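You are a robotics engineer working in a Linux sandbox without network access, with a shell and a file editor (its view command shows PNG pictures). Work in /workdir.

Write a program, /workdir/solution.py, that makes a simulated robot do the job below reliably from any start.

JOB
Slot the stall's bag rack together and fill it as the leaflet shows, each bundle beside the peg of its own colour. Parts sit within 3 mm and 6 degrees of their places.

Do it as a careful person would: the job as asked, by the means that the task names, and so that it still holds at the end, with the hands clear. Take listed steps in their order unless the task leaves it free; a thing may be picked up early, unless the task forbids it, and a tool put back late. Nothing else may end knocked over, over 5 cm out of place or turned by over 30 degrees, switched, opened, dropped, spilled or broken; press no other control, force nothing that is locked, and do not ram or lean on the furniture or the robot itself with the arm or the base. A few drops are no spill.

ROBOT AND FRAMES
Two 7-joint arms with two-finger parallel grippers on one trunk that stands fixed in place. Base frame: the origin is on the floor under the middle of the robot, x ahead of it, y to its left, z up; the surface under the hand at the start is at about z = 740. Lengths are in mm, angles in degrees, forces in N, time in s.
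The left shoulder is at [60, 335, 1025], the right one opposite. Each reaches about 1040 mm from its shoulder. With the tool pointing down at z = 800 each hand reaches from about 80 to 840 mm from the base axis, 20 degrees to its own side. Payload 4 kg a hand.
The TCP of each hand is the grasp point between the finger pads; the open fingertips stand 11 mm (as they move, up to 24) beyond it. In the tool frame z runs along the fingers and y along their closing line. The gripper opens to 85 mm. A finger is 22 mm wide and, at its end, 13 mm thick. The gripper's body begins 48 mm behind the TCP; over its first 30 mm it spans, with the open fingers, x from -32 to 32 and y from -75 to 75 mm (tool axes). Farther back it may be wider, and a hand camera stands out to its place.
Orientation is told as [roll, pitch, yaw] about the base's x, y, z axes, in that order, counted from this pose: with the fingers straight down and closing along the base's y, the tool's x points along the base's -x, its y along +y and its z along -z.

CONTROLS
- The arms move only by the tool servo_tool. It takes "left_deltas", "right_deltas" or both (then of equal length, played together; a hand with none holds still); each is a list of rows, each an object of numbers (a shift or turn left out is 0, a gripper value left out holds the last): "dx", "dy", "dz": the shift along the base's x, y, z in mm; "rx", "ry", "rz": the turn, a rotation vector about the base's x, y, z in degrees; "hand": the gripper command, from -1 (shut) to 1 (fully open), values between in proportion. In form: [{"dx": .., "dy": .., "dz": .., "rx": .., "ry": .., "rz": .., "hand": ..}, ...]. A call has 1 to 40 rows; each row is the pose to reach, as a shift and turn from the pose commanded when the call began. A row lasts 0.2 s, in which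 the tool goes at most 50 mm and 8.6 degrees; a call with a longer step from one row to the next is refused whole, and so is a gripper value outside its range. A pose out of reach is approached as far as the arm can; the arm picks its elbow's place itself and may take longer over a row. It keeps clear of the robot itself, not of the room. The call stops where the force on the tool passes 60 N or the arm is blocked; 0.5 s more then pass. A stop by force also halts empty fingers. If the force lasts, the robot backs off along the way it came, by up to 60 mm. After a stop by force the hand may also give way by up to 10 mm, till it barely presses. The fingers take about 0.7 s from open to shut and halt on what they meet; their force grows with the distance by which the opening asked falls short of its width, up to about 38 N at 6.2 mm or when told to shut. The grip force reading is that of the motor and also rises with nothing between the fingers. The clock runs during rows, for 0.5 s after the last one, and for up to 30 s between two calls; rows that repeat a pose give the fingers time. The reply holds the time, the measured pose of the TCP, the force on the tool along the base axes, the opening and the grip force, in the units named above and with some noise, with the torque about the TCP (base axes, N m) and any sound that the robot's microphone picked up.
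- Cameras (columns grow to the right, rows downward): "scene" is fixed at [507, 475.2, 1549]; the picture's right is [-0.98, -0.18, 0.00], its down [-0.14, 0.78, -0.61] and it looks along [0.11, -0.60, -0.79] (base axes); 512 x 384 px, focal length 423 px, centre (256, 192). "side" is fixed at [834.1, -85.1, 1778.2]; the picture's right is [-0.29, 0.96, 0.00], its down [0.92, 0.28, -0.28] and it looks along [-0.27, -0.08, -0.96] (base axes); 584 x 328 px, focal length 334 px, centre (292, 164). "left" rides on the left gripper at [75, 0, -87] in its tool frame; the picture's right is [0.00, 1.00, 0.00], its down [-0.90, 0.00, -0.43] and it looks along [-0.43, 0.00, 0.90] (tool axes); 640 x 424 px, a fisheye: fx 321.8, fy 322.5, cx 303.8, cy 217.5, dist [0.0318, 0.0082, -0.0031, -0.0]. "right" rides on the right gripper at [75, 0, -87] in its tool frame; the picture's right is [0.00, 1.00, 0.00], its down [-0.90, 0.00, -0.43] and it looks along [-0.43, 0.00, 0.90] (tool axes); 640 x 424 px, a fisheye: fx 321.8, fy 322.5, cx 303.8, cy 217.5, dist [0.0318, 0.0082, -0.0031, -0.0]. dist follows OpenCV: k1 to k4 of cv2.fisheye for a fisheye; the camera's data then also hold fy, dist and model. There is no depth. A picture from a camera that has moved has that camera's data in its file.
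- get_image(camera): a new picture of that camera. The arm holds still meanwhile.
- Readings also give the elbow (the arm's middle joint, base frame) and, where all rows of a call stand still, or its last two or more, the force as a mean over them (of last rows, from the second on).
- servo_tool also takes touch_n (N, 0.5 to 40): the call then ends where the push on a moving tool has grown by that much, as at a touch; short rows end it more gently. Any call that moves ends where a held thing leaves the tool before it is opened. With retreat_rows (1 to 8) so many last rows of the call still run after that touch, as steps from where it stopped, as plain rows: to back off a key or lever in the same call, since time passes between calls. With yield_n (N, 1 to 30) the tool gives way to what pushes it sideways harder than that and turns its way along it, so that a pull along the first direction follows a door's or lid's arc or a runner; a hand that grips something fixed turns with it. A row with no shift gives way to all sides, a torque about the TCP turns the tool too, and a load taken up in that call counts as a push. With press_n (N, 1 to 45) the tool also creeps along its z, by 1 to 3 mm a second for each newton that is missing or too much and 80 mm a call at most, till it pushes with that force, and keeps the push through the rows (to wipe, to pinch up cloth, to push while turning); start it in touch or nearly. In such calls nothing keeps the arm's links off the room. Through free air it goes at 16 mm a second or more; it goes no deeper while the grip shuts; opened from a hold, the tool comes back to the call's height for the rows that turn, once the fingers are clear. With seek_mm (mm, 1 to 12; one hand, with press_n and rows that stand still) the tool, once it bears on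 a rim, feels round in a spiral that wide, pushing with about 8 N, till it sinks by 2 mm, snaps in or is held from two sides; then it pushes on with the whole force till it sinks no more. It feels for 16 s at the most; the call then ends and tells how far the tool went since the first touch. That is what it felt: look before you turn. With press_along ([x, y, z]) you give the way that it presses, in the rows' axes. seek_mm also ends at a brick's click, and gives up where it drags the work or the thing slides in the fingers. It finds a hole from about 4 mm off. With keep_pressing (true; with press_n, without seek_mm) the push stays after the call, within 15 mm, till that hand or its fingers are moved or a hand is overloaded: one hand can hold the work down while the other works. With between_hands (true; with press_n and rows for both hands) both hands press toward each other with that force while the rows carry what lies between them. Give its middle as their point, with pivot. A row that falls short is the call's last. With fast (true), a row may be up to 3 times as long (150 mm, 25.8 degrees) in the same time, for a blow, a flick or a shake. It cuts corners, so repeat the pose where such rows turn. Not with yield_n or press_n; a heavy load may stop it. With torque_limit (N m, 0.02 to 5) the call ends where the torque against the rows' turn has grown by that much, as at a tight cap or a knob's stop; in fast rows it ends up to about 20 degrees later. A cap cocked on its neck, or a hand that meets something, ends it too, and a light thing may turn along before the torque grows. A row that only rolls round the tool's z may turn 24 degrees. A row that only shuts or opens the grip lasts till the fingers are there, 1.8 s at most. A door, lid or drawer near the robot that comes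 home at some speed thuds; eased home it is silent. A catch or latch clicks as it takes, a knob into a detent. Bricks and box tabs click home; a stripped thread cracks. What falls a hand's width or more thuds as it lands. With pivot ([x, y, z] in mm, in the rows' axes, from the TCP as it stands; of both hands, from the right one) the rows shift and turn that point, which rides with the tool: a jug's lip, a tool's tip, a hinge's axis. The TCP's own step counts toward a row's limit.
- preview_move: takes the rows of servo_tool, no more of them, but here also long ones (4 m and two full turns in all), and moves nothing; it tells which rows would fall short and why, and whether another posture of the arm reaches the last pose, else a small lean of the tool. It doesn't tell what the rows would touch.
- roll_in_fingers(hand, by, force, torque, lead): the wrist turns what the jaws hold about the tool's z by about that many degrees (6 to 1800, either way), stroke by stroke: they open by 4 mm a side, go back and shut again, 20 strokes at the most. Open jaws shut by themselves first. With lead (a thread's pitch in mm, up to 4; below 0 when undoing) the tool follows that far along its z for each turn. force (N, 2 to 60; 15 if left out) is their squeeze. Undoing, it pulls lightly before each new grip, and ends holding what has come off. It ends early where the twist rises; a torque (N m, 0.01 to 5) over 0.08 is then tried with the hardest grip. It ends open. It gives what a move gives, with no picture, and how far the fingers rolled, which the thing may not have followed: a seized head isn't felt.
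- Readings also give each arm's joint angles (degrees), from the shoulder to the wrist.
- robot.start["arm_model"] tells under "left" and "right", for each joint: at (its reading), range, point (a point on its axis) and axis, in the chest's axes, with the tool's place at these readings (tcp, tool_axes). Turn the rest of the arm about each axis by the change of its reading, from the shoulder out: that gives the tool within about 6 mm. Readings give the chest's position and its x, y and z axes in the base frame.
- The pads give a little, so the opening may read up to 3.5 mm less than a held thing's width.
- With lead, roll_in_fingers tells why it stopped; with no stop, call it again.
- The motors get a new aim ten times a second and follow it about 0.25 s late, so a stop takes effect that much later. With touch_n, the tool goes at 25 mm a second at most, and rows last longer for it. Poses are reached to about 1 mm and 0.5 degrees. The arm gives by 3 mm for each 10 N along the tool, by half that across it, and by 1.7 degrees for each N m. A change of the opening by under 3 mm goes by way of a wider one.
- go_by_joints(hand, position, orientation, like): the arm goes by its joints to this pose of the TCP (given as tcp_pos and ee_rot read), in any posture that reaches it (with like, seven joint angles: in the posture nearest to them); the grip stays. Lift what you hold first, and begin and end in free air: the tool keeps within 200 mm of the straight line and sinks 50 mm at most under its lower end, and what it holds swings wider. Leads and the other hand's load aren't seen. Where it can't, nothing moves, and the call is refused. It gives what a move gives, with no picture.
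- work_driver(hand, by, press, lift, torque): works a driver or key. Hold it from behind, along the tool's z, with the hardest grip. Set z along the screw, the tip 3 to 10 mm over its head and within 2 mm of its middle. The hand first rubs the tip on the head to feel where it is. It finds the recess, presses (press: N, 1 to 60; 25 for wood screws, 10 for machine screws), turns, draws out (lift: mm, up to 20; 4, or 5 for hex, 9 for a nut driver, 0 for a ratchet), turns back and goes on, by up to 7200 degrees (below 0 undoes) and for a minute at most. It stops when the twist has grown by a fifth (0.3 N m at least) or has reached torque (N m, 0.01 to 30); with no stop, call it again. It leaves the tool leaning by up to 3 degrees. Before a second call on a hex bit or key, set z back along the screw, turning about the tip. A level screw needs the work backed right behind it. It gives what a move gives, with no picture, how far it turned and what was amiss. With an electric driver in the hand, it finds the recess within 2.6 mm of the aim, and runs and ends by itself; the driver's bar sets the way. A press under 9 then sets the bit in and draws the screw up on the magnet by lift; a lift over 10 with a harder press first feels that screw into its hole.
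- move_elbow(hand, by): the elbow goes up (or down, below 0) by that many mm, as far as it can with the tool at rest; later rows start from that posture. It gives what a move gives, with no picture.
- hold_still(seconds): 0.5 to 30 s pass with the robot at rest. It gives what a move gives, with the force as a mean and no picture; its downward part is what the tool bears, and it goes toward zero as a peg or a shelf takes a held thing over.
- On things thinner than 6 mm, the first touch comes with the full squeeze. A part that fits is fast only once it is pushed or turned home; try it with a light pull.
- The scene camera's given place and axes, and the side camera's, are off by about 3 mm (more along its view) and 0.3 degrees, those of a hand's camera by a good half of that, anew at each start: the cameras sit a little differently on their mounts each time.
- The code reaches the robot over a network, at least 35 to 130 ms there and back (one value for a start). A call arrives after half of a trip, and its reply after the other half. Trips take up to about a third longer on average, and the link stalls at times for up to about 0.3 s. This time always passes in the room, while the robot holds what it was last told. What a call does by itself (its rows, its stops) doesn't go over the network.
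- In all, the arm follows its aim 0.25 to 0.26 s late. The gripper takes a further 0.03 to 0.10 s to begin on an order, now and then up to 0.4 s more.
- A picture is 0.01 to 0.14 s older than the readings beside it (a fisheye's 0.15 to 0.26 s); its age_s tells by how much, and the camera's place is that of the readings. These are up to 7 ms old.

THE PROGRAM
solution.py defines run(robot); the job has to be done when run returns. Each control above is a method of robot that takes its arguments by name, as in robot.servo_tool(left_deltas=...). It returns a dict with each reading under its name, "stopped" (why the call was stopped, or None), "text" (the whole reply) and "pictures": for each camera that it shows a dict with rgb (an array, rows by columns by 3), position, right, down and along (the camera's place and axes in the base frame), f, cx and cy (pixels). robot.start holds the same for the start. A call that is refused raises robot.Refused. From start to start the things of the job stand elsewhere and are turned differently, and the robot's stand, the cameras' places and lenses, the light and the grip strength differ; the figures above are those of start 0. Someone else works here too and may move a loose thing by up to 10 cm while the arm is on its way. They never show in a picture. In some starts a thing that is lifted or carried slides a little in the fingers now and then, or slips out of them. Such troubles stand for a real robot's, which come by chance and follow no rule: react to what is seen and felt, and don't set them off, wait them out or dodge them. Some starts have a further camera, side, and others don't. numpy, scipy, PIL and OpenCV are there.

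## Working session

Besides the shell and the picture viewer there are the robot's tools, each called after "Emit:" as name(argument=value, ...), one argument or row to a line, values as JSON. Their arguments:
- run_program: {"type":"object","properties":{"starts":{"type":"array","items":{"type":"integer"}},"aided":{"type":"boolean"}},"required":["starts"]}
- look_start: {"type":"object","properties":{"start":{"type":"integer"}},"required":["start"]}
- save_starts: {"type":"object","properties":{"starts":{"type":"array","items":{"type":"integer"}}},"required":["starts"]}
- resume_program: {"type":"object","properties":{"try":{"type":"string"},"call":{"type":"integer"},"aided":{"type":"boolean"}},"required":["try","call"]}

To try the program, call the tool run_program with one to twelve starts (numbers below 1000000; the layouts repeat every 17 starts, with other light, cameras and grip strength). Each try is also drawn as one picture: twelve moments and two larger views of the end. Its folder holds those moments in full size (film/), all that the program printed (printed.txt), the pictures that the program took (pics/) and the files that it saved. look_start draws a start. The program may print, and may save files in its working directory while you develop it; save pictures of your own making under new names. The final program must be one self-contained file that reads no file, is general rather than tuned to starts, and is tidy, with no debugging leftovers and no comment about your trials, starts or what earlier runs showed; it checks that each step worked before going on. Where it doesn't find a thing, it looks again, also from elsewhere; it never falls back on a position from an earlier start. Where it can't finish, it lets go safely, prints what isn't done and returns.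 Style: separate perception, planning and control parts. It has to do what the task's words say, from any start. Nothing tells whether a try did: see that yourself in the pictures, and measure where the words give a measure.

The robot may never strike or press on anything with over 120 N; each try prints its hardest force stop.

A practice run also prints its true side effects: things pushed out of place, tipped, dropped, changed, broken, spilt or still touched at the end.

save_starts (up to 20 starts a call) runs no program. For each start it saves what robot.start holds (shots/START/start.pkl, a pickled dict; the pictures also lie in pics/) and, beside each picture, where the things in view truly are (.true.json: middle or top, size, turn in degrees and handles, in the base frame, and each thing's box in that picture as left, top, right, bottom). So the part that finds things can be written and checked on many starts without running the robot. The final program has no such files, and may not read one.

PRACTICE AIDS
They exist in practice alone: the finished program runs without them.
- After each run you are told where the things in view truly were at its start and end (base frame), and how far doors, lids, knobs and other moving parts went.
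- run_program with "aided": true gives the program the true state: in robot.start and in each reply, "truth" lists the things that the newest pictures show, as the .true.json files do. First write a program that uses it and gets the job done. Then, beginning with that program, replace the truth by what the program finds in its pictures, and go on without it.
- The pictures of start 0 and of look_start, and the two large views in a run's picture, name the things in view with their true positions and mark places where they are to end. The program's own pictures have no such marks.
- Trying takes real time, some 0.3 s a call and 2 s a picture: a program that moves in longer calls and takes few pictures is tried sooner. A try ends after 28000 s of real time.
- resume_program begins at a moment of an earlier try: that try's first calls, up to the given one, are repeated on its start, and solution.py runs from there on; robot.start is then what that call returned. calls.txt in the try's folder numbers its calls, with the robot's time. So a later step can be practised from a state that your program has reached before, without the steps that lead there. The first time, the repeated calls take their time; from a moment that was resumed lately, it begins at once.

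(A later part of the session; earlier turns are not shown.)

```bash
cd /workdir; cat src/70_job.py
```

```text
# ======================================================================================================
# The job
# ======================================================================================================

class Job:
    HOVERS = (50.0, 16.0)             # how far above its first possible contact a held part is looked at
    LEFT_STOPS = ((-80, 250, 90), (100, 250, 90), (60, 230, 180), (0, 300, 270))
    RIGHT_STOPS = ((0, -60, 90), (-130, -350, 90), (0, -350, 90), (130, -350, 90), (120, -300, 180), (100, -230, 270),
                   (-80, -230, 270))
    LAST_STOPS = ((-30, -130, 270), (30, -60, 180), (-30, 40, 90))
    MOST_STEPS, MOST_TROUBLES = 80, 7

    def __init__(self, robot):
        self.robot = robot
        self.hands = self.left, self.right = Hand(robot, 'left'), Hand(robot, 'right')
        self.left.other, self.right.other = self.right, self.left
        self.scene = Scene()
        self.observer = Observer(self.scene)
        self.planner = Planner(self.scene, [self.left.arm, self.right.arm])
        self.surveys = 0
        self.stale = False            # whether the table is to be looked over as soon as the hands are empty

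    def hand_of(self, arm):
        return self.left if arm is self.left.arm else self.right

    # ---- getting about

    def way(self, hand, goal, opening=None):
        """The legs of a clear way to a pose, direct or round by the hand's own side; None if there is none."""
        arm, other = hand.arm, hand.other
        room = hand.body(opening), self.scene.obstacles(), other.boxes() + other.load().at(other.pose)
        goal = arm.pulled_in(goal)
        if legs := route(arm, hand.pose, goal, *room, hand.spin):
            return legs
        back = route(arm, arm.parked(), goal, *room, None)
        out = back and route(arm, hand.pose, arm.parked(), *room, hand.spin)
        return out and out + back

    def park(self, hand):
        """Send a hand aside: by its joints if it finds no plain way, or if it is empty and its shoulder wound up."""
        legs = self.way(hand, hand.arm.parked())
        if not (legs and hand.follow(legs)) or (hand.wound_up and not hand.part):
            hand.rise(max(TABLE + 290 - hand.pose[2, 3], 0))
            hand.swing_to(hand.arm.parked())

    def travel(self, hand, goal, opening=None):
        """Take a hand to a pose by a clear way, sending the other hand aside if need be."""
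        if hand.wound_up and not hand.part:
            self.park(hand)
        other, legs = hand.other, self.way(hand, goal, opening)
        crossing = hand.arm.sign * (goal[1, 3] - other.pose[1, 3]) < 0
        if legs is None or crossing and not other.part:
            self.park(other)
            legs = self.way(hand, goal, opening)
        if legs is None and not self.way(hand, hand.arm.parked()):
            self.park(hand)
            legs = self.way(hand, goal, opening)
        if legs is None:
            raise Setback(f'no clear way for the {hand.side} hand')
        arrived = hand.follow(legs, opening)
        self.check_grip(hand)
        if not arrived:
            raise Setback(f'the {hand.side} hand fell short')

    def check_grip(self, hand):
        if hand.part and not hand.holds(hand.span):
            part, hand.part = hand.part, None
            self.scene.lose(part, hand.pose @ hand.grip)
            print('LOST', part, 'width', hand.width, 'at', place_of(hand.pose).round())  # DBG
            raise Lost(f'the {part} slipped out')

    # ---- looking

    def fixed_shots(self, pictures):
        arms = self.left.boxes() + self.right.boxes()
        return [Shot(picture, arms) for name, picture in pictures.items() if name not in ('left', 'right')]

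    def tour(self, hand, centre, stops):
        """Pictures from above, at stops given as x and y from a centre, and yaw; a blocked stop is left out."""
        shots = []
        for x, y, yaw in stops:
            goal = level(centre[0] + x, centre[1] + y, TABLE + 250 + 130 * bool(hand.part), yaw) @ DOWN
            while hand.arm.margin(goal) < 10 and goal[0, 3] > 400:
                goal = shift(-10) @ goal
            with contextlib.suppress(Setback):
                self.travel(hand, goal, None if hand.part else 85.0)
                shots.append(hand.look())
        return shots

    def first_look(self):
        """Locate the hands' cameras on their mounts; returns the pictures of the start."""
        pictures = self.robot.start['pictures']
        for hand in self.hands:
            mount = camera_mount(pictures[hand.side], hand.pose)
            hand.mount = hand.mount if mount is None else mount
        shots = [hand.shot_of(pictures[hand.side]) for hand in self.hands] + self.fixed_shots(pictures)
        self.observer.find_rack(shots)
        return shots

    def survey(self, others):
        """Look over the whole table, each time from slightly other places, and find anew all that is not seated."""
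        scene, observer = self.scene, self.observer
        for hand in self.hands:
            if hand.pose[2, 3] < TABLE + 220:
                hand.rise(TABLE + 240 - hand.pose[2, 3])
        centre = place_of(scene.middle()) + apply(turn(Z, 137 * self.surveys), 30 * X) * bool(self.surveys)
        shots = self.tour(self.left, centre, self.LEFT_STOPS) + self.tour(self.right, centre, self.RIGHT_STOPS)
        self.surveys, self.stale = self.surveys + 1, False
        if not observer.find_rack(shots):
            raise Lost('the base is not to be seen')
        observer.recheck(shots)
        observer.find_missing(shots)
        print('missing', [str(part) for part in scene.parts if not part.place], list(scene.frames))  # DBG
        for part in scene.parts:
            if not part.place and not part.held:
                self.search(part, shots)
        scene.table = table_map([*shots, *others], scene.boxes())

    def inspect(self):
        """Look over the finished rack; tells whether all that can work loose still sits as it should."""
        hand = self.left if self.scene.frames['rack'][1, 0] > 0 else self.right          # the one on the pegs' side
        stops = np.multiply(self.LAST_STOPS, (1, -hand.arm.sign, -hand.arm.sign))
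        shots = self.observer.tie(self.tour(hand, place_of(self.scene.middle()), stops))
        for part in self.scene.parts:
            if part.shape in (SIDE, WALL) or self.observer.check_place(part, part.seat, shots, 0.6):
                continue
            if not self.observer.confirm(part, shots):
                self.scene.lose(part)
                raise Lost(f'the {part} is no longer in its place')
        return not self.scene.due()

    def search(self, part, shots):
        """Look from all round for a part that the survey has not found standing."""
        observer = self.observer
        shots = observer.tie(shots)
        guess = observer.locate_fallen(part, shots)
        for pose in (guess and guess.pose, part.last):
            if pose is not None and not part.place:
                closer = observer.tie(self.circle(place_of(pose)))
                observer.find_fallen(part, shots, closer)
        print('FOUND', part, part.place and (place_of(self.scene.pose(part.place)).round(), self.scene.pose(part.place)[2, :3].round(2), part.place.frame, part.place.awry, round(part.place.depth)))  # DBG

    def circle(self, spot):
        """Pictures of a place on the table from all round."""
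        shots = []
        hands = [hand for hand in self.hands if not hand.part]
        for eyes in np.split(eyes_round(np.r_[spot[:2], TABLE + 50], 330, (30,)), 6):
            for hand, pose in self.planner.lookouts([(hand, hand.arm, hand.pose) for hand in hands], eyes, spot)[:4]:
                try:
                    self.travel(hand, pose, 85.0)
                except Setback:
                    continue
                shots.append(hand.look())
                break
        return shots

    def watch(self, hand):
        """Bring the other hand to where it sees the part that this one holds; tells whether there is such a place."""
        watcher = hand.other
        if watcher.wound_up:
            self.park(watcher)
        held = hand.pose @ hand.grip
        posts = self.planner.watchposts(watcher.arm, watcher.pose, hand.part, held, hand.pose, hand.boxes())
        for post in posts[:6]:
            if distance(post, watcher.pose) < 0.01 and watcher.width > 80:
                return True
            if legs := self.way(watcher, post, 85.0):
                return watcher.follow(legs, 85.0)
        return False

    def look_at(self, hand, target, watched):
        """Pictures of a place from the working hand and the watching one, tied to the place's fixture."""
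        shots = [hand.look()] + ([hand.other.look()] if watched else [])
        if target.frame == 'table':
            return shots
        tied = self.observer.register(target.frame, shots, hand.load().at(hand.pose).grown(1.0))
        if not tied:
            raise Lost(f'the {target.frame} is not where it was')
        return tied

    # ---- one move

    def reach_for(self, hand, move, way_out):
        """Bring the open fingers round a part, looking at it on the way; returns the part's pose as gripped."""
        scene, part = self.scene, move.part
        planned = scene.pose(part.place)
        tool = scene.frames[part.place.frame] @ move.pick.local @ move.grasp
        height = max(45.0, TABLE + BUNDLE.size[2] + 40 - tool[2, 3]) if move.target else APPROACH
        self.travel(hand, shift(*height * way_out) @ tool, move.pick.opening)
        for above in (35.0, 0.0) if height > 75 else (0.0,):
            if not self.observer.confirm(part, [hand.look()]):
                scene.lose(part)
                raise Lost(f'the {part} is not where it was')
            goal = scene.pose(part.place) @ inv(planned) @ tool
            if distance(goal, tool) > 6 or length(untwist(inv(tool) @ goal)[3:]) > 12:
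                raise Setback(f'the {part} has moved')
            hand.glide(shift(*(place_of(hand.pose - goal) @ way_out - 3) * way_out) @ goal)
            stop = shift(*above * way_out) @ goal
            if move.target:
                clear = hand.feel(stop, 5.0) or distance(hand.pose, stop) < 4.5
            else:
                clear = self.sound(hand, stop, finger_reach(move.width) - finger_reach(move.pick.opening))
            if not clear:
                self.planner.blocked.append(goal)
                hand.feel(shift(*40 * way_out) @ hand.pose, 15.0)
                raise Lost(f'the fingers met something on their way to the {part}')
        return goal @ inv(move.grasp)

    def sound(self, hand, goal, growth):
        """Go to a pose where the fingertips, which grow longer as they shut, will just clear what the part lies on."""
        if hand.feel(goal @ shift(z=-6), 4.0):
            hand.advance(growth + 9, 3.0, 2.0)
        print('   sounded', untwist(inv(goal) @ hand.pose).round(1), round(growth, 1))  # DBG
        hand.advance(-growth - 0.5)
        return distance(hand.pose, goal) < 4

    def pick(self, hand, move):
        """Grip a part and lift it clear."""
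        part = move.part
        way_out = Z if move.target else -(self.scene.frames[part.place.frame] @ move.pick.local @ move.grasp)[:3, 2]
        gripped, depth = self.reach_for(hand, move, way_out), part.place.depth
        hand.shut()
        print('   width', hand.width)  # DBG
        fits = hand.holds(move.width, 3.0 if move.target or part.shape is PEG else 10.0)
        if fits or part.shape is PEG and hand.width > 5:
            hand.take(part, move.grasp, move.width if fits else 2 * PEG.STEM_RADIUS, gripped)
            free = hand.rise(depth + 10, 20.0) or (not move.target and hand.advance(-30.0, 20.0))
            if free and not move.target:
                hand.rise(90.0)
            self.check_grip(hand)
            if free:
                return None if fits else self.lay_down(hand)
            hand.part = None
            self.scene.lose(part, gripped)
        hand.open(move.pick.opening)
        hand.feel(shift(*50 * way_out) @ hand.pose, 15.0)
        raise Lost(f'the {part} could not be lifted')

    def examine(self, hand):
        """See how a part is held that was not gripped in the usual way, or that may have shifted since."""
        watched = self.watch(hand)
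        if not watched:
            x, y, z = place_of(self.scene.middle()) + 330 * Z - place_of(hand.pose)
            self.travel(hand, shift(min(x, 0), y + 60 * hand.arm.sign, z) @ hand.pose)
            watched = self.watch(hand)
        shots = [hand.look()] + ([hand.other.look()] if watched else [])
        hand.grip = self.observer.examine(hand.part, hand.pose, hand.grip, shots)

    def take_over(self, hand, move):
        """Take a part from the other hand in mid-air."""
        giver, part = hand.other, move.part
        turned = inv(giver.grip) @ inv(move.offer) @ move.pick.local
        ready = move.pick.local @ move.grasp @ shift(z=-MEETING_APPROACH)
        self.travel(giver, move.offer)
        self.travel(hand, ready, move.pick.opening)
        self.travel(giver, move.offer)
        if distance(hand.pose, ready) > 15:
            raise Setback('the hands found no way to meet')
        grip = self.observer.in_hand(part, giver.pose, giver.grip, [giver.look(), hand.look()])
        giver.grip = giver.grip if grip is None else grip
        gripped = giver.pose @ giver.grip @ turned
        goal = gripped @ move.grasp
        if hand.glide(goal @ shift(z=-50)) and hand.feel(goal, 4.0):
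            hand.shut()
        print('   taken', hand.width, untwist(inv(goal) @ hand.pose).round(1), hand.reading('wrist_force'))  # DBG
        if not hand.holds(move.width, 3.0):
            hand.open(move.pick.opening)
            hand.glide(goal @ shift(z=-MEETING_APPROACH))
            self.check_grip(giver)
            raise Setback(f'the {part} could not be handed over')
        giver.open(giver.width + 14)
        giver.part = None
        hand.take(part, move.grasp, move.width, gripped)
        giver.advance(-APPROACH)
        giver.glide(giver.pose @ shift(z=APPROACH - MEETING_APPROACH))
        self.check_grip(hand)

    def sight(self, hand, target, option, watched):
        """Measure the held part and its place; returns the tool's pose with the part in it."""
        shots = self.look_at(hand, target, watched)
        lead = 0.03 if hand.balked and hand.part.shape is not PEG else 0.1
        grip = self.observer.in_hand(hand.part, hand.pose, hand.grip, shots, lead)
        hand.grip = hand.grip if grip is None else grip
        return self.scene.frames[target.frame] @ option.local @ inv(hand.grip)

    def align(self, hand, target, option, height, watched, within=4.0):
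        """Bring the held part to a height over its place, by sight; returns the tool's pose with the part in it."""
        goal = self.scene.frames[target.frame] @ option.local @ inv(hand.grip)
        for _ in range(3):
            hand.feel(shift(z=height) @ goal, 8.0)
            self.check_grip(hand)
            before, goal = goal, self.sight(hand, target, option, watched)
            if not self.planner.leaves_room(hand.part, shift(z=option.drop) @ goal, hand.span):
                raise Setback(f'the {hand.part} has shifted too far in the fingers')
            change = untwist(inv(before) @ goal)
            print('   change', change.round(1))  # DBG
            if length(change[:3]) < within and length(change[3:]) < 1.5:
                break
        return goal

    def lower(self, hand, goal, target, option):
        """Lower the held part to a tool pose, seeking the way in if it bears early; tells whether it got there."""
        def short():
            return hand.pose[2, 3] - goal[2, 3]

        hand.feel(shift(z=min(max(target.depth, option.drop) + 6, short())) @ goal, 6.0)
        if option.drop:
            return hand.feel(shift(z=option.drop) @ goal, 5.0, 3.0)
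        hand.feel(shift(z=-12) @ goal, *(3.0, 1.5) if hand.part.shape is BUNDLE else (5.0, 3.0))
        for _ in range(2):
            self.check_grip(hand)
            before = short()
            print('   short', round(short(), 1), (place_of(hand.pose) - place_of(goal)).round(1))  # DBG
            if before < 2.5 or not target.depth or hand.part.shape is BUNDLE:
                break
            hand.seek(3.0)
            print('   sought', round(short(), 1), (place_of(hand.pose) - place_of(goal)).round(1))  # DBG
            if short() > before - 2:
                break
        return short() < 6.5

    def put(self, hand, target, option):
        """Set the held part into a place, let go of it and check where it rests."""
        scene, part = self.scene, hand.part
        high, low = max(target.depth, option.drop) + np.array(self.HOVERS)
        self.travel(hand, shift(z=high) @ scene.frames[target.frame] @ option.local @ inv(hand.grip))
        watched = self.watch(hand)
        for attempt in range(4):
            if attempt != 1:
                self.align(hand, target, option, high, watched)
            goal = self.align(hand, target, option, low, watched)
            if part.shape is BUNDLE and target.depth:                  # its bay is too roomy to guide it
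                goal = self.align(hand, target, option, option.drop or 5.0, watched, 1.0)
            if self.lower(hand, goal, target, option):
                goal = self.sight(hand, target, option, watched)
                error = untwist(inv(shift(z=option.drop) @ goal @ hand.grip) @ hand.pose @ hand.grip)
                print('   home', error.round(1))  # DBG
                if not target.depth or (length(error[:2]) < 5 and abs(error[2]) < 6.5 and length(error[3:]) < 5):
                    break
            hand.balked = True
            hand.rise(low - (hand.pose[2, 3] - goal[2, 3]), 25.0)
            self.check_grip(hand)
        else:
            self.stale = True
            raise Setback(f'the {part} does not go in')
        if part.shape is not BUNDLE:
            hand.feel(shift(z=-15) @ hand.pose, 9.0, 2.5)
        hand.open(option.opening)
        place = Place(target.frame, target.local if part.shape is BUNDLE else option.local, target.depth)
        hand.part, part.held, part.place = None, False, place
        hand.rise(45.0)
        if not self.observer.check_place(part, place, self.look_at(hand, target, watched)):
            scene.lose(part)
            raise Lost(f'the {part} is not where it was put')
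        if part.place is not place and target.frame != 'table':
            raise Setback(f'the {part} does not sit right')

    def lay_down(self, hand):
        """Lay a held part that can go nowhere else on the bare table, however it hangs."""
        part, goal = hand.part, self.planner.last_resort(hand.arm, hand.part, hand.grip, hand.width)
        self.travel(hand, shift(z=25) @ goal)
        hand.feel(shift(z=-15) @ goal, 4.0)
        hand.open(min(hand.width + 20, 85))
        hand.part = None
        self.scene.lose(part, hand.pose @ hand.grip)
        hand.rise(80.0)
        raise Lost(f'the {part} had to be laid down')

    def shove(self, hand, move):
        """Slide a fallen part along with the shut fingers."""
        scene, part = self.scene, move.part
        planned = scene.pose(part.place)
        self.travel(hand, planned @ move.grasp @ shift(z=-APPROACH), 0.0)
        self.observer.confirm(part, [hand.look()])
        start = shift(*place_of(scene.pose(part.place) - planned)) @ planned @ move.grasp
        hand.glide(start @ shift(z=3 - APPROACH))
        scene.lose(part)
        if self.sound(hand, start, 1.0) or move.drag:
            if move.drag:
                hand.glide(shift(z=-6) @ hand.pose)
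                print('   pressing', hand.reading('wrist_force'))  # DBG
            hand.feel(shift(*move.slide) @ hand.pose, 8.0)
            part.last = shift(*place_of(hand.pose - start)[:2]) @ part.last
            print('   shoved', place_of(hand.pose - start).round(), move.slide.round(), move.drag, hand.reading('wrist_force'))  # DBG
            hand.feel(shift(*-8 * unit(move.slide) * (not move.drag) + 8 * Z * move.drag) @ hand.pose, 8.0)
        hand.advance(-APPROACH)
        raise Lost(f'the {part} had to be slid along')

    def nudge(self, hand, move):
        """Push a bundle by its end to the middle of its bay."""
        part, seat, back = move.part, move.target, shift(*-move.slide)
        part.nudges += 1
        self.travel(hand, shift(z=45) @ back @ self.scene.pose(seat) @ move.grasp, 0.0)
        self.look_at(hand, seat, False)
        goal = self.scene.pose(seat) @ move.grasp
        if hand.feel(back @ goal, 4.0):
            hand.feel(goal, 6.0, 2.0)
            hand.feel(back @ goal, 6.0)
        hand.rise(70.0)
        hand.open(85.0)
        if not self.observer.check_place(part, seat, self.look_at(hand, seat, False)):
            self.scene.lose(part)
            raise Lost(f'the {part} is not where it was pushed')

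    def make(self, move):
        hand = self.hand_of(move.arm)
        print('MOVE', move.part, hand.side, 'pick' * bool(move.pick), 'offer' * (move.offer is not None), move.target and (move.target.frame, place_of(move.target.local).round().tolist(), move.put and (float(move.put.drop), round(move.put.local[2, 1], 2))), 'pad', apply(move.grasp, 14 * Z).round(), move.grasp[:3, 2].round(1), round(move.cost), 't', self.left.readings['t'])  # DBG
        try:
            if move.slide is not None:
                return self.nudge(hand, move) if move.target else self.shove(hand, move)
            if move.offer is not None:
                self.take_over(hand, move)
            elif move.pick:
                self.pick(hand, move)
            if move.target:
                self.put(hand, move.target, move.put)
        except Setback:
            self.planner.failed(move)
            raise

    # ---- the steps

    def step(self, troubles):
        """Make one move: on with a part that is held, or else the next that the leaflet asks for."""
        for hand in self.hands:
            if hand.part:
                move = None
                if len(troubles) < 4:
                    self.examine(hand)
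                    self.check_grip(hand)
                    regrip = bool(troubles) and not isinstance(troubles[-1], Lost)
                    move = self.planner.onward(hand.part, hand.arm, inv(hand.grip), max(hand.span, hand.width), regrip)
                return self.make(move) if move else self.lay_down(hand)
        move = self.planner.next_move()
        if move is None:
            raise Lost(f'no way was found to bring the {self.scene.due()[0]} into the rack')
        return self.make(move)

    def debug_hook(self):  # DBG
        pass  # DBG

    def work(self):
        """Go through the leaflet's steps, one move at a time; troubles are the setbacks since the last good move."""
        troubles = []
        for _ in range(self.MOST_STEPS):
            try:
                lost = bool(troubles) and isinstance(troubles[-1], Lost)
                if lost or not self.surveys or self.stale and not any(hand.part for hand in self.hands):
                    self.survey([] if self.surveys else self.first_look())
                    self.debug_hook()  # DBG
                if not self.scene.due() and self.inspect():
                    return
                self.step(troubles)
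                troubles = []
            except (Setback, self.robot.Refused) as setback:
                troubles.append(setback)
                print('Setback:', setback)
                if len(troubles) > self.MOST_TROUBLES:
                    return

    def finish(self):
        """Let go of anything still held, take the hands clear, and tell how the job stands."""
        for hand in self.hands:
            with contextlib.suppress(Setback, self.robot.Refused):
                if hand.part:
                    self.lay_down(hand)
            with contextlib.suppress(Setback, self.robot.Refused):
                self.park(hand)
        left = [str(part) for part in self.scene.parts if not part.seat]
        print(f'Not done; not in the rack: {", ".join(left)}.' if left else 'Done: the rack is built and filled.')


def run(robot):
    job = Job(robot)
    try:
        job.work()
    finally:
        job.finish()
```

```bash
cd /workdir; cat src/55_plan.py
```

```text
def route(arm, start, goal, body, obstacles, other_arm, spin):
    """A way up, across and down that keeps the body (boxes in the tool frame) clear, as three legs."""
    ends = np.array([start, goal])
    clear_ends, apart = body.gaps(ends, obstacles), min(40.0, arm.gaps(ends[:1], body, other_arm)[0] - 5)
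    reach, strain = length(body.corners()[:, :2]).max(), min(0.0, arm.margin(start, strict=False) - 1)
    best, best_slack = None, -4.0
    for height in np.arange(min(start[2, 3], goal[2, 3]), 1140, 15.0):
        a, b = (shift(z=max(height - end[2, 3], 0)) @ end for end in ends)
        across = arm.between(a, b, np.linspace(0, 1, 41), spin)
        legs = [arm.pulled_in(leg) for leg in (line(start, a, 8), across, line(b, goal, 8))]
        path = np.concatenate(legs)
        needed = np.full(len(path), 24.0)
        for end, clear in zip(ends, clear_ends):
            strayed = length(place_of(path - end)[:, :2]) + reach * length(path[:, :3, 0] - end[:3, 0])
            needed = np.minimum(needed, clear - 1 + 0.4 * strayed)
        slack = (body.gaps(path, obstacles) - needed).min()
        if (slack > best_slack and arm.margin(path[8:-8], strict=False).min() > strain
                and arm.gaps(path, body, other_arm).min() > apart):
            best, best_slack = legs, slack
            if slack >= 0:
                break
    return best


def eyes_round(target, away, slopes):
    """Points on rings above a target, at some angles from the vertical."""
    return np.array([apply(level(*target, azimuth) @ turn(Y, slope), away * Z)
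                     for slope in slopes for azimuth in range(0, 360, 20)])


def poses_seeing(eye, target):
    """Tool poses that put the hand's camera at an eye point, with the target in view and clear of the fingers."""
    toward = swing(-Z, target - eye)
    turns = (Rotation.from_rotvec(np.repeat([[0.0], [0.35], [0.7], [1.0]], 18, 0) * toward, degrees=True)
             * Rotation.from_rotvec(np.tile(np.arange(0, 360, 20), 4)[:, None] * Z, degrees=True))
    poses = np.tile(np.eye(4), (len(turns), 1, 1))
    poses[:, :3, :3] = turns.as_matrix() @ DOWN[:3, :3]
    poses[:, :3, 3] = eye - poses[:, :3, :3] @ place_of(CAMERA_MOUNT)
    return poses[in_view(poses, target)]


def in_view(tools, target):
    cameras = tools @ CAMERA_MOUNT
    right, down, along = np.einsum('ni,nij->jn', target - place_of(cameras), cameras[:, :3, :3])
    return (abs(right) < 0.5 * along) & (down > -0.42 * along) & (down < 0.03 * along)


def insight(shape, pose, eye, blockers, freedoms):
    """How firmly the edges that an eye sees pin down some of a thing's six freedoms (an information matrix)."""
    lines = shape.edges(apply(inv(pose), eye))
    lines = lines[~blockers.hide(eye, apply(pose, lines[:, :3]))]
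    sight = lines[:, :3] - apply(inv(pose), eye)
    normals = np.cross(unit(sight), lines[:, 3:]) * (300 / length(sight))[:, None]
    rows = np.c_[normals, np.cross(lines[:, :3], normals) / shape.size.max() * 2][:, freedoms]
    return rows.T @ rows


# ======================================================================================================
# Planning: grasps and moves
# ======================================================================================================

def pinch(x, z, tilt=0.0, yaw=0.0, skew=0.0):
    """The tool's axes at a point of a part; with no turns it comes from above and closes along the part's y."""
    return shift(x, 0, z) @ turn(Z, yaw) @ turn(X, skew) @ turn(Y, tilt) @ DOWN


def usual(grasp):
    """Whether a grasp is from above, square and near the middle, as it takes to press a part home."""
    x, _, z = apply(grasp, PAD_DEPTH * Z)
    return grasp[2, 2] < -0.55 and abs(grasp[2, 1]) < 0.07 and abs(x) < 50 and z > 0


class Grasps:
    """Ways to hold a kind of part at one width, as tool poses in its frame, and the turns that leave it the same.

    Each choice is a pinch, how far the fingertips go beyond it, and a cost.
    """

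    def __init__(self, width, openings, play, choices, turns=(0, 180), rescue=False):
        self.width, self.openings, self.play, self.rescue = width, openings, play, rescue
        self.poses = np.array([pose @ shift(z=bite - finger_reach(width)) for pose, bite, _ in choices])
        self.costs = np.array([cost for _, _, cost in choices], float)
        self.symmetries = np.array([turn(Z, degrees) for degrees in turns])

    def only(self, pose, width):
        """The one grasp by which a part is held."""
        held = copy.copy(self)
        held.poses, held.costs, held.width = pose[None], np.zeros(1), width
        return held


def plate_grasps(shape, offsets):
    """Grasps on the top edge, best near the first offset, where the camera also sees the plate's end."""
    thickness, top = shape.size[1], shape.size[2] / 2
    return Grasps(thickness, (22.0, 30.0), 10.0,
                  [(pinch(x, top - depth, tilt), 12, 0.04 * abs(x - offsets[0]) + abs(tilt - 2) / 12 + (24 - depth) / 3)
                   for x in offsets for depth in (24, 14, 12, 9, 6)
                   for tilt in (0, -10, 10, -20, 20, -30, 30, -40, 40, 50)])


GRASPS = {
    SIDE: plate_grasps(SIDE, (-24, 0, 24)),
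    WALL: plate_grasps(WALL, (-22, 0, 22)),
    SIGN: plate_grasps(SIGN, (-20, 0, 20, 40)),
    POST: Grasps(16.0, (28.0, 36.0), 10.0,
                 [(pinch(0, z, tilt, yaw), 12, 0.07 * abs(tilt) + (z - 44) / 3)
                  for z in (44, 54) for yaw in (0, 90) for tilt in range(-40, 51, 10)]),
    BUNDLE: Grasps(34.0, (41.0, 46.0, 54.0, 68.0), 5.0,
                   [(pinch(x, 57.5 - depth, tilt), 6, 0.06 * abs(x) + 0.08 * abs(tilt) + (28 - depth) ** 2 / 18)
                    for x in (0, -20, 20, -40, 40) for tilt in (0, -12, 12, -24, 24, 36)
                    for depth in (16, 20, 24, 28)]),
    PEG: Grasps(19.0, (26.0, 32.0), 7.0,
                [(pinch(side * x, z, side * tilt), bite, cost) for side in (1, -1) for x, z, tilt, bite, cost in (
                    (0, 4, 0, 10, 0), (0, 4, 6, 10, 0), (0, 4, 10, 9, 0.2), (0, 3, 15, 8, 0.5), (4.5, 4, 0, 10, 0.7),
                    (4.5, 4, 5, 10, 0.7), (5.5, 5, -2.5, 9, 1.5), (0, 1, 30, 4, 2), (0, -0.4, 45, 1, 3),
                    (0, 2.4, 60, 3.5, 3), (0, 3, 75, 5.5, 2), (0, 0, 90, 8, 1), (0, 5, 90, 8, 2), (0, -5, 90, 8, 2),
                    (0, -3, 105, 5.5, 2), (0, -2.4, 120, 3.5, 3), (0, 0.4, 135, 1, 3))], range(0, 360, 15))}


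def all_round(width, openings, choices):
    """Grasps on a box, repeated on its opposite sides."""
    flips = [np.eye(4), *(turn(axis, 180) for axis in (X, Y, Z))]
    choices = [(flip @ pose, bite, cost) for flip in flips for pose, bite, cost in choices]
    return Grasps(width, openings, 10.0, choices, (0,), rescue=True)


def edge_grasps(shape, openings, depths, skews=(0,)):
    """Grasps across a flat thing's thickness, anywhere round its edge."""
    end, _, top = shape.size / 2
    spots = [(x, top, 0) for x in np.linspace(14 - end, end - 14, 9)] + [(end, z, 90) for z in (14 - top, 0, top - 14)]
    return all_round(shape.size[1], openings, [
        (shift(x, 0, z) @ turn(Y, side) @ pinch(0, 10 - depth, tilt, skew=skew), 10,
         0.03 * abs(x) + 0.05 * abs(tilt) + 0.3 * abs(skew) + 0.4 * (depths[0] - depth))
        for x, z, side in spots for depth in depths for tilt in (0, -25, 25, -50, 50) for skew in skews
        if not skew or (abs(x) < 40 and abs(tilt) < 30)])


def face_grasps(shape):
    """Grasps across the height of a plate that lies on its face; the shallow ones keep the fingers off the table."""
    _, thickness, height = shape.size
    return all_round(height, (height + 9, 84.0), [
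        (turn(X, 90) @ pinch(x, thickness / 2, tilt, skew=skew),
         thickness + beyond - 11 * np.sin(np.radians(abs(tilt))) + height / 2 * np.sin(np.radians(abs(skew))),
         4 + 0.03 * abs(x) + 0.25 * abs(tilt) + 0.4 * abs(skew) - 0.5 * beyond)
        for x in (-88, -76, -38, -20, 20, 38, 76, 88) for beyond in (-1, 7)
        for tilt, skew in ((0, 0), (-12, 0), (12, 0), (-24, 0), (24, 0), (0, -12), (0, 12))])


def post_grasps():
    """Grasps anywhere along a post; the shallow ones keep the fingers off the table that it lies on."""
    tilts = (0, 25, 45, 68, 90)
    bites = [(tilt, 0, 12) for tilt in tilts] + [(90, roll, 3) for roll in (-25, -12, 12, 25)]
    bites += [(tilt, 0, (7 - 11 * np.cos(np.radians(tilt))) / np.sin(np.radians(tilt))) for tilt in tilts[2:]]
    return all_round(16.0, (26.0, 36.0), [
        (pinch(0, z, side * tilt, yaw + roll), bite, 0.02 * abs(z - 30) + 0.3 * (12 - bite) + 0.2 * abs(roll))
        for tilt, roll, bite in bites for side in (1, -1) for z in (66, 58, 44, 30, 10) for yaw in (0, 90)])


def peg_grasps(width, openings, choices):
    """Grasps on a peg from any side, each given by its height along the peg, its tilt, its bite and its cost."""
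    return Grasps(width, openings, 7.0, [(pinch(0, z, side * tilt), bite, cost) for z, tilt, bite, cost in choices
                                         for side in (1, -1)], range(0, 360, 15), rescue=True)


def by_stem(part, grasp):
    return part.shape is PEG and apply(grasp, PAD_DEPTH * Z)[2] < -PEG.HALF


def snatches(peg, rack):
    """Grasps from above on a peg at a pose, with the fingers turned any way; as they shut they turn it to suit them."""
    axis, choices = peg[:3, 2], {}
    stances = [(0, 0, aside) for aside in np.arange(-9, 10, 1.5)] + [
        (*lean, aside) for lean in ((-15, 0), (15, 0), (-30, 0), (30, 0), (0, -15), (0, 15)) for aside in (0, -5, 5)]
    for yaw, (tilt, skew, aside), bite in itertools.product(yaw_of(rack) + np.arange(0, 360, 15), stances, (7, 2)):
        tool = shift(*place_of(peg)) @ turn(Z, yaw) @ pinch(aside, 0, tilt, skew=skew)
        along = tool[:3, 1] @ axis
        across = np.sqrt(max(1 - along ** 2, 0))
        head, stem = PEG.HALF * abs(along) + PEG.RADIUS * across, PEG.STEM_RADIUS * across
        ends = np.outer((1, -1), (head, stem)) + (0, PEG.TIP * along)
        cost = np.ptp(ends) / 5 + (abs(tilt) + 2 * abs(skew)) / 15 + abs(aside) / 3 + (7 - bite) / 2
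        choices.setdefault(4 * round(np.ptp(ends) / 4) + 8.0, []).append(
            (inv(peg) @ tool @ shift(y=(ends.max() + ends.min()) / 2), bite, cost))
    return [Grasps(0.0, (opening,), 10.0, some, (0,), rescue=True) for opening, some in choices.items()]


def nudges(shape, pose, way, others, drag):
    """Clear poses of the shut fingers just behind a part that is to go some way, or just above it to drag it."""
    body, hand = shape.boxes.at(pose), gripper_boxes(0, APPROACH)
    tips, toward = gripper_boxes(0).near(20 * Z, 5), -Z if drag else way
    leans = np.array([turn(lean) @ turn(Z, yaw) @ DOWN @ shift(z=-finger_reach(0)) for yaw in range(0, 360, 90)
                      for lean in (0 * X, -15 * X, 15 * X, -30 * X, 30 * X, -20 * Y, 15 * Y)])
    offsets = ((0, 6), (0, -6, 6), (2, 5)) if drag else ((-20, -14, -4), (0, -7, 7, -14, 14), (-8, -4, -1, 2, 5))
    spots = []
    for aim in apply(pose, np.outer((0, -0.38, 0.38), shape.size * (shape.size == shape.size.max()))):
        if shape is not PEG and length(np.cross(aim - place_of(pose), toward)) > 45 or not spots:
            touch = aim - 300 * toward * (1 - body.entries(aim - 300 * toward, aim[None])[0])
            heading = np.degrees(np.arctan2(way[1], way[0]))
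            spots += [level(*touch, heading) @ shift(*by) for by in itertools.product(*offsets)]
    starts = (np.array(spots)[:, None] @ leans).reshape(-1, 4, 4)
    pushed = shift(*(7 if drag else RUN_UP) * toward) @ starts
    starts = starts[tips.gaps(pushed, body, 0.0) < -min(shape.size.min() / 2, 3.5)]
    for boxes in (tips, hand):
        starts = starts[boxes.gaps(starts, body + others, 2.0) > 1]
    return starts[::len(starts) // 120 + 1]


# Grasps for parts that have fallen, or that the usual ones do not reach.
RESCUES = {shape: [edge_grasps(shape, (16.0, 24.0), (22, 13)), face_grasps(shape)] for shape in (SIDE, WALL, SIGN)}
RESCUES |= {BUNDLE: [edge_grasps(BUNDLE, (41.0, 46.0, 54.0, 68.0), (28, 18), (0, -12, 12, -21, 21))],
            POST: [post_grasps()]}
STEM_GRASPS = peg_grasps(8.0, (18.0, 26.0), ((-24, 90, 8, 0), (-27, 75, 7, 3), (-25, 105, 7, 1), (-25, 120, 6, 1),
                                             (-23, 150, 5, 1), (-22, 180, 8, 0), (-22, 180, 5, 2)))
HEAD_GRASPS = peg_grasps(19.0, (26.0, 32.0), ((5, 90, 8, 0), (1, 90, 8, 1), (10, 90, 8, 2), (4, 75, 5.5, 1),
                                              (3, 60, 3.5, 2), (3, 105, 5.5, 2), (4, 30, 5, 2), (4, 0, 9, 0)))
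RESCUES[PEG] = [STEM_GRASPS, HEAD_GRASPS]

# Poses in mid-air, above the rack, among which one is sought where both hands can hold a part.
MEETINGS = (np.array([level(x, 0, TABLE + z, yaw) @ turn(X, lean) for x in (440, 520, 600) for z in (260, 320)
                      for yaw in (0, -25, 25, -50, 50) for lean in (0, -25, 25)])[:, None]
            @ np.array([turn(Y, roll) for roll in range(0, 360, 15)])).reshape(-1, 4, 4)
APPROACH, MEETING_APPROACH, RUN_UP = 70.0, 130.0, 14.0


def clearance_cost(gaps):
    return np.where(gaps > 0, 10 / np.maximum(gaps, 1.5) - 1 + 12 * np.maximum(1.5 - gaps, 0), np.inf)


@dataclass
class Option:
    """One end of a move: the part's pose as gripped (in the frame of its place), the opening and any drop."""
    local: np.ndarray
    opening: float
    drop: float


@dataclass
class Move:
    """A part's way to its next place; with no pick it is held already, with no target it is only taken up."""
    part: Part
    arm: Arm
    grasp: np.ndarray
    width: float
    cost: float
    pick: Option = None
    target: Place = None
    put: Option = None
    offer: np.ndarray = None          # the other hand's pose, if the part is taken from it
    slide: np.ndarray = None          # the fingers' way, if the part is not gripped but slid along
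    drag: bool = False                # they then press on its top, and do not push from behind


def cheapest(moves):
    return min((move for move in moves if np.isfinite(move.cost)), key=lambda move: move.cost, default=None)


def cost_of(chain):
    return sum(move.cost + 12 for move in chain) if chain else np.inf


class Planner:
    """Chooses hands, grasps and stops on the way for the scene as it is known."""
    MOST_TRIES = 12

    def __init__(self, scene, arms):
        self.scene, self.arms = scene, arms
        self.failures = {(part, arm): [] for part in scene.parts for arm in arms}
        self.blocked = []             # tool poses on the way to which the hand has met something

    def failed(self, move):
        self.failures[move.part, move.arm].append(move)

    def tries(self, part):
        return sum(len(self.failures[part, arm]) for arm in self.arms)

    def wear(self, part, arm, poses):
        """A cost for grasps near those that have failed, so that the next try is made another way."""
        changes = [poses - move.grasp for move in self.failures[part, arm]]
        return sum(4 * np.exp(-(length(place_of(change)) / 25) ** 2 - (length(change[:, :3, 2]) / 0.4) ** 2)
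< truncated lines 281-476 >
...  ways = [to_seat, to_stop][::-1 if regrip else 1] + [(self.lend, seats + stops)]
        elif regrip or not usual(grasp):
            ways = [to_stop, by_hand, to_seat] if regrip or part.shape is BUNDLE else [by_hand, to_stop, to_seat]
        elif part.shape is BUNDLE:
            ways = [to_seat, to_stop, by_hand]
        else:
            ways = [to_seat, (self.hand_over, seats), to_stop, by_hand]
        moves = (way(part, arm, held, places) for way, choices in ways for places in choices)
        return next(filter(None, moves), None)

    def set_down(self, part, arm, held, places):
        """The best move of a held part to one of some places, but for those where that has failed twice."""
        failed = [move.target for move in self.failures[part, arm] if move.target and not move.pick]
        found = [(*self.options(part, place, arm, False, grasps=held), place) for place in places
                 if sum(distance(place.local, target.local) < 1 for target in failed) < 2]
        return cheapest(Move(part, arm, held.poses[0], held.width, costs[0], None, place, puts[0])
                        for costs, puts, place in found)

    def leaves_room(self, part, tool, width):
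        """Whether the hand that holds a part stays clear of all else at a pose."""
        return gripper_boxes(width).gaps(tool[None], self.scene.obstacles([part]))[0] > -0.5

    def other(self, arm):
        return self.arms[arm is self.arms[0]]

    def takings(self, part, giver, held, grasps, extra):
        """The other arm's best ways to take a held part over in mid-air, as moves and the numbers of their grasps."""
        taker, opening = self.other(giver), grasps.openings[-1]
        giving = (gripper_boxes(held.width) + gripper_boxes(held.width + held.play, APPROACH)).at(held.poses[0])
        costs = np.tile(extra + grasps.costs + self.wear(part, taker, grasps.poses), len(grasps.symmetries))
        tools, live = (grasps.symmetries[:, None] @ grasps.poses).reshape(-1, 4, 4), np.isfinite(costs)
        gaps = np.minimum(gripper_boxes(opening, MEETING_APPROACH).gaps(tools[live], giving, 30.0),
                          gripper_boxes(opening).gaps(tools[live] @ shift(z=-MEETING_APPROACH), giving, 80.0) - 40)
        costs[live] += clearance_cost((gaps - 5) / 2.5) + 3 * abs(tools[live, :3, 1] @ held.poses[0, :3, 1])
        for index in np.argsort(costs)[:8]:
            pose = self.meeting(giver, held.poses[0], taker, tools[index]) if np.isfinite(costs[index]) else None
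            if pose is not None:
                turned, g = divmod(index, len(grasps.poses))
                yield Move(part, taker, grasps.poses[g], grasps.width, costs[index] + 22,
                           Option(pose @ grasps.symmetries[turned], opening, 0.0), offer=pose @ held.poses[0]), g

    @lru_cache(64)
    def puts(self, part, place, arm):
        return self.options(part, place, arm, False)

    def hand_over(self, part, giver, held, places):
        """The other arm's move that takes a held part over and brings it to one of some places."""
        found = [self.puts(part, place, self.other(giver)) for place in places]
        put_costs = np.array([costs for costs, _ in found])
        for move, g in self.takings(part, giver, held, GRASPS[part.shape], put_costs.min(0)) if places else ():
            best = put_costs[:, g].argmin()
            move.target, move.put = places[best], found[best][1][g]
            return move
        return None

    def lend(self, peg, giver, held, places):
        """The other arm's move that holds a peg by its stem, for the giver to take it anew to one of some places."""
        for move, _ in self.takings(peg, giver, held, STEM_GRASPS, 0):
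            back = self.hand_over(peg, move.arm, STEM_GRASPS.only(move.grasp, move.width), places)
            move.cost += back.cost if back else np.inf
            return cheapest([move])
        return None

    def meeting(self, giver, giving, taker, taking):
        """A pose for a part in mid-air at which both arms reach their grasps on it; None if there is none."""
        across = apply(giving, -giver.hand * Z) - apply(taking, -taker.hand * Z)
        poses = MEETINGS @ turn(swing(giver.sign * across, Y)) @ shift(*-place_of(giving + taking) / 2)
        merits = np.min([arm.margin(poses @ grasp @ shift(z=-back)) for arm, grasp in ((giver, giving), (taker, taking))
                         for back in (0, MEETING_APPROACH)], 0)
        merits = np.where(merits > 12, np.minimum(merits, 70), -np.inf)
        merits -= 40 * np.maximum((poses @ giving)[:, 2, 2], (poses @ taking)[:, 2, 2])
        body = gripper_boxes(85, APPROACH).at(giving) + gripper_boxes(85, MEETING_APPROACH).at(taking)
        best = np.argsort(-merits)[:200]
        best = best[np.isfinite(merits[best]) & (body.gaps(poses[best], self.scene.obstacles(), 60.0) > 45)]
        return poses[best[0]] if len(best) and length(across) > 230 else None

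    def free_places(self, part, yaws):
        """For each arm and yaw, the two nearest places where a part can stand on the table and is in nothing's way."""
        scene = self.scene
        points, room = scene.table
        here = place_of(scene.pose(part.place) if part.place else scene.frames['rack'])
        busy = [PEG.boxes.at(scene.pose(peg.place)) for peg in scene.all(PEG) if peg.place]
        busy += [scene.FIXTURES[name].boxes.at(scene.frames[name])
                 for name in ('rack', 'stand') if name in scene.frames]
        obstacles = scene.boxes([part]) + sum(busy, Boxes()).grown(65)
        spots = points[(room > 30) & (points[:, :2] % 10 == 0).all(1)]
        spots = spots[np.argsort(length(spots - here))]
        found = []
        for yaw, arm in itertools.product(yaws, self.arms):
            poses = np.tile(level(0, 0, part.shape.size[2] / 2, yaw), (len(spots), 1, 1))
            poses[:, :3, 3] += spots
            above = np.tile(turn(Z, 180) @ DOWN, (len(spots), 1, 1))
            above[:, :3, 3] = spots + 140 * Z
            poses = poses[arm.margin(above) > 0]
            poses = poses[scene.room_at(apply(poses, part.shape.boxes.corners())).min(1) > 12]
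            poses = poses[part.shape.boxes.gaps(poses, obstacles, 80.0) > (50 if part.shape is POST else 28)]
            for _ in range(2):
                found += [Place('table', pose) for pose in poses[:1]]
                poses = poses[(length(place_of(poses)[:, None] - place_of(poses[:1])) > 70).all(1)]
        return found

    def last_resort(self, arm, part, grip, width):
        """A tool pose that lays a held part on the roomiest bit of table within reach; a peg is laid on its side."""
        def strain(poses):
            return np.maximum(20 - np.minimum(arm.margin(poses), arm.margin(shift(z=100) @ poses)), 0)

        def over(spots, axes):
            poses = np.tile(axes, (len(spots), 1, 1))
            poses[:, :3, 3] = spots - [*apply(axes, place_of(grip))[:2], apply(axes, body.corners())[:, 2].min()]
            return poses

        (points, room), stances = self.scene.table, [turn(Z, 180) @ DOWN]
        things, body = self.scene.boxes(), part.shape.boxes.at(grip) + gripper_boxes(width)
        room = np.minimum(room, things.distances(points).min(1))
        merits = np.minimum(room, 170) - 10 * strain(over(points, stances[0]))
        best = np.argsort(-merits)[:900:3]
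        if part.shape is PEG and abs(grip[2, 2]) > 0.7:
            stances = [turn(Z, yaw) @ DOWN @ turn(Y, lean) for yaw in range(90, 271, 30) for lean in (50, -50)]
        poses = np.concatenate([over(points[best], axes) for axes in stances])
        merits = np.tile(merits[best], len(stances)) - 10 * strain(poses) + 5 * body.gaps(poses, things, 25.0)
        return poses[merits.argmax()]

    def stops_for(self, part):
        """Where a part can be set down to be gripped anew, as lists in the order in which it would pass them."""
        scene = self.scene
        if part.shape is PEG:
            return [scene.vacant([Place('bar', shift(x, 0, PEG.HALF), SOCKET_DEPTH) for x in BAR_HOLES])]
        if part.shape is BUNDLE:
            bare = not any(other.seat or scene.on_rack(other) for other in scene.parts)
            on_base = [Place('rack', level(0, y, BUNDLE.size[2] / 2)) for y in (-50, 0)]
            return [on_base if bare else [], self.free_places(part, (0, 90))]
        if part.shape is POST:
            sockets = [Place('bar', post_in_bar(np.eye(4), x), SOCKET_DEPTH) for x in BAR_POSTS]
            return [scene.vacant(sockets, part) or self.free_places(part, (0,))]
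        height, depth = STAND_FLOOR + part.shape.size[2] / 2, STAND.size[2] - STAND_FLOOR
        slots = STAND_SLOTS if part.shape is SIGN else STAND_SLOTS[1:-1]      # one of the end slots is narrower
        return [scene.vacant([Place('stand', shift(0, y, height), depth) for y in slots], part)]

    def chain(self, part, stops):
        """The moves that bring a part to one of the last stops, led by any that clear bundles or posts away."""
        def near(shape, places):
            spots = np.reshape([place_of(self.scene.pose(place)) for place in places], (-1, 3))
            return [other for other in self.scene.all(shape) if other is not part and other.place and not other.seat
                    and shape.boxes.at(self.scene.pose(other.place)).distances(spots).min(initial=np.inf) < 110]

        best = self.moves(part, stops)
        if cost_of(best) < 32 * len(best or ()):
            return best
        loose = near(BUNDLE, [part.place]) + near(POST, [part.place, *stops[-1][:1]])
        aside = {other: self.moves(other, self.stops_for(other)) for other in loose}
        for count in (1, 2, 3):
            for blockers in itertools.combinations([other for other in loose if aside[other]], count):
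                clearing = [move for other in blockers for move in aside[other]]
                if cost_of(clearing) + 12 < cost_of(best) and (rest := self.moves(part, stops, blockers)):
                    best = min(best, clearing + rest, key=cost_of)
        return best

    def seats(self, part):
        """A part's open seats that nothing lies on; the farthest is filled first, so as not to hide the others."""
        scene = self.scene
        strays = scene.boxes([part, *scene.FIXTURES, *(other for other in scene.parts if other.seat)])
        seats = [seat for seat in scene.open_seats(part)
                 if part.shape.boxes.gaps(shift(z=seat.depth / 2)[None] @ scene.pose(seat), strays)[0] > -2]
        return sorted(seats, key=lambda seat: -round(scene.pose(seat)[0, 3] / 30))

    def to_seat(self, part):
        seats = self.seats(part)
        return self.chain(part, [*self.stops_for(part), seats[:1]]) if seats else None

    def to_stop(self, part):
        return self.chain(part, self.stops_for(part))

    def next_move(self):
        """What to do next, by the leaflet's order; None if there is no way on.

        Fallen things are first taken up and stray ones taken off the rack, and lying pegs are stood in the bar while
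        the bare base still leaves room to turn them.
        """
        scene = self.scene
        loose = [part for part in scene.parts if part.place and not part.seat and self.tries(part) < self.MOST_TRIES]
        todo = [part for part in loose if part in scene.due()]
        on_rack = [part for part in loose if scene.on_rack(part)]
        strays = [part for part in loose if part.place.awry or (part in on_rack and part not in todo)]
        lying = [part for part in loose if part.shape is PEG and scene.pose(part.place)[2, 2] < 0.9
                 and self.tries(part) < 3 and not any(other.seat for other in scene.parts)]
        ready = [part for part in todo if part not in strays]
        for plan, parts in [(self.to_stop, strays), (self.to_stop, lying), (self.centre, ready),
                            (self.to_seat, [part for part in ready if part in on_rack]), (self.shove, on_rack),
                            *((self.to_seat, [part]) for part in ready if part.shape is BUNDLE),
                            (self.to_seat, ready), (self.shove, todo), (self.shove, strays)]:
            if chain := min(map(plan, parts), key=cost_of, default=None):
                return chain[0]
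        return None

    def lookouts(self, hands, eyes, spot):
        """Poses that see a spot from one of some eye points, best first, for hands given with their arms and poses."""
        obstacles = self.scene.obstacles() + Boxes.spanning((0, 1500, -1500, 1500, TABLE, TABLE + 150))
        target, found = np.r_[spot[:2], TABLE + 50], []
        for (hand, arm, present), eye in itertools.product(hands, eyes):
            poses = poses_seeing(eye, target)
            poses = poses[arm.margin(poses) > 15]
            poses = poses[gripper_boxes(85).gaps(poses, obstacles, 40.0) > 30]
            if len(poses):
                effort = (length(place_of(poses - present)) / 1500 + length((poses - present)[:, :3, 0]) / 8
                          + np.maximum(60 - arm.margin(poses), 0) / 200 - arm.sign * spot[1] / 500
                          + length(eye - eyes.mean(0)) / 300)
                found.append((effort.min(), hand, poses[effort.argmin()]))
        return [(hand, pose) for _, hand, pose in sorted(found, key=lambda entry: entry[0])]

    def watchposts(self, arm, present, part, pose, tool, working):
        """Poses from which an idle hand's camera adds most to the working hand's own view of a part, best first."""
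        blockers = self.scene.boxes([part]) + working
        target = place_of(pose) - 0.3 * part.shape.size[2] * Z
        freedoms = sliding_freedoms(inv(tool) @ pose)
        own = insight(part.shape, pose, place_of(tool @ CAMERA_MOUNT), blockers, freedoms)
        own += 0.05 * np.eye(freedoms.sum())
        obstacles = self.scene.obstacles() + Boxes.spanning((0, 1500, -1500, 1500, TABLE, TABLE + 110))
        swept = sum((working.at(shift(z=z)) for z in (-110, -55, 15)), Boxes())
        body, found = gripper_boxes(85), []
        choices = [poses_seeing(eye, target) for eye in eyes_round(target, 320, (30, 45, 58))]
        for poses in [present[None][in_view(present[None], target)], *choices]:
            poses = poses[arm.margin(poses) > 20]
            poses = poses[body.gaps(poses, obstacles, 40.0) > 30]
            poses = poses[arm.gaps(poses, body, swept) > 50]
            if len(poses):
                seen = insight(part.shape, pose, place_of(poses[0] @ CAMERA_MOUNT), blockers, freedoms)
                effort = (length(place_of(poses - present)) / 1500 + length((poses - present)[:, :3, 0]) / 8
                          + np.maximum(60 - arm.margin(poses), 0) / 200)
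                merit = np.log(np.linalg.eigvalsh(own + seen)[0]) - effort.min() + 0.3 * (effort.min() < 0.02)
                found.append((merit, poses[effort.argmin()]))
        return [pose for _, pose in sorted(found, key=lambda entry: -entry[0])]
```

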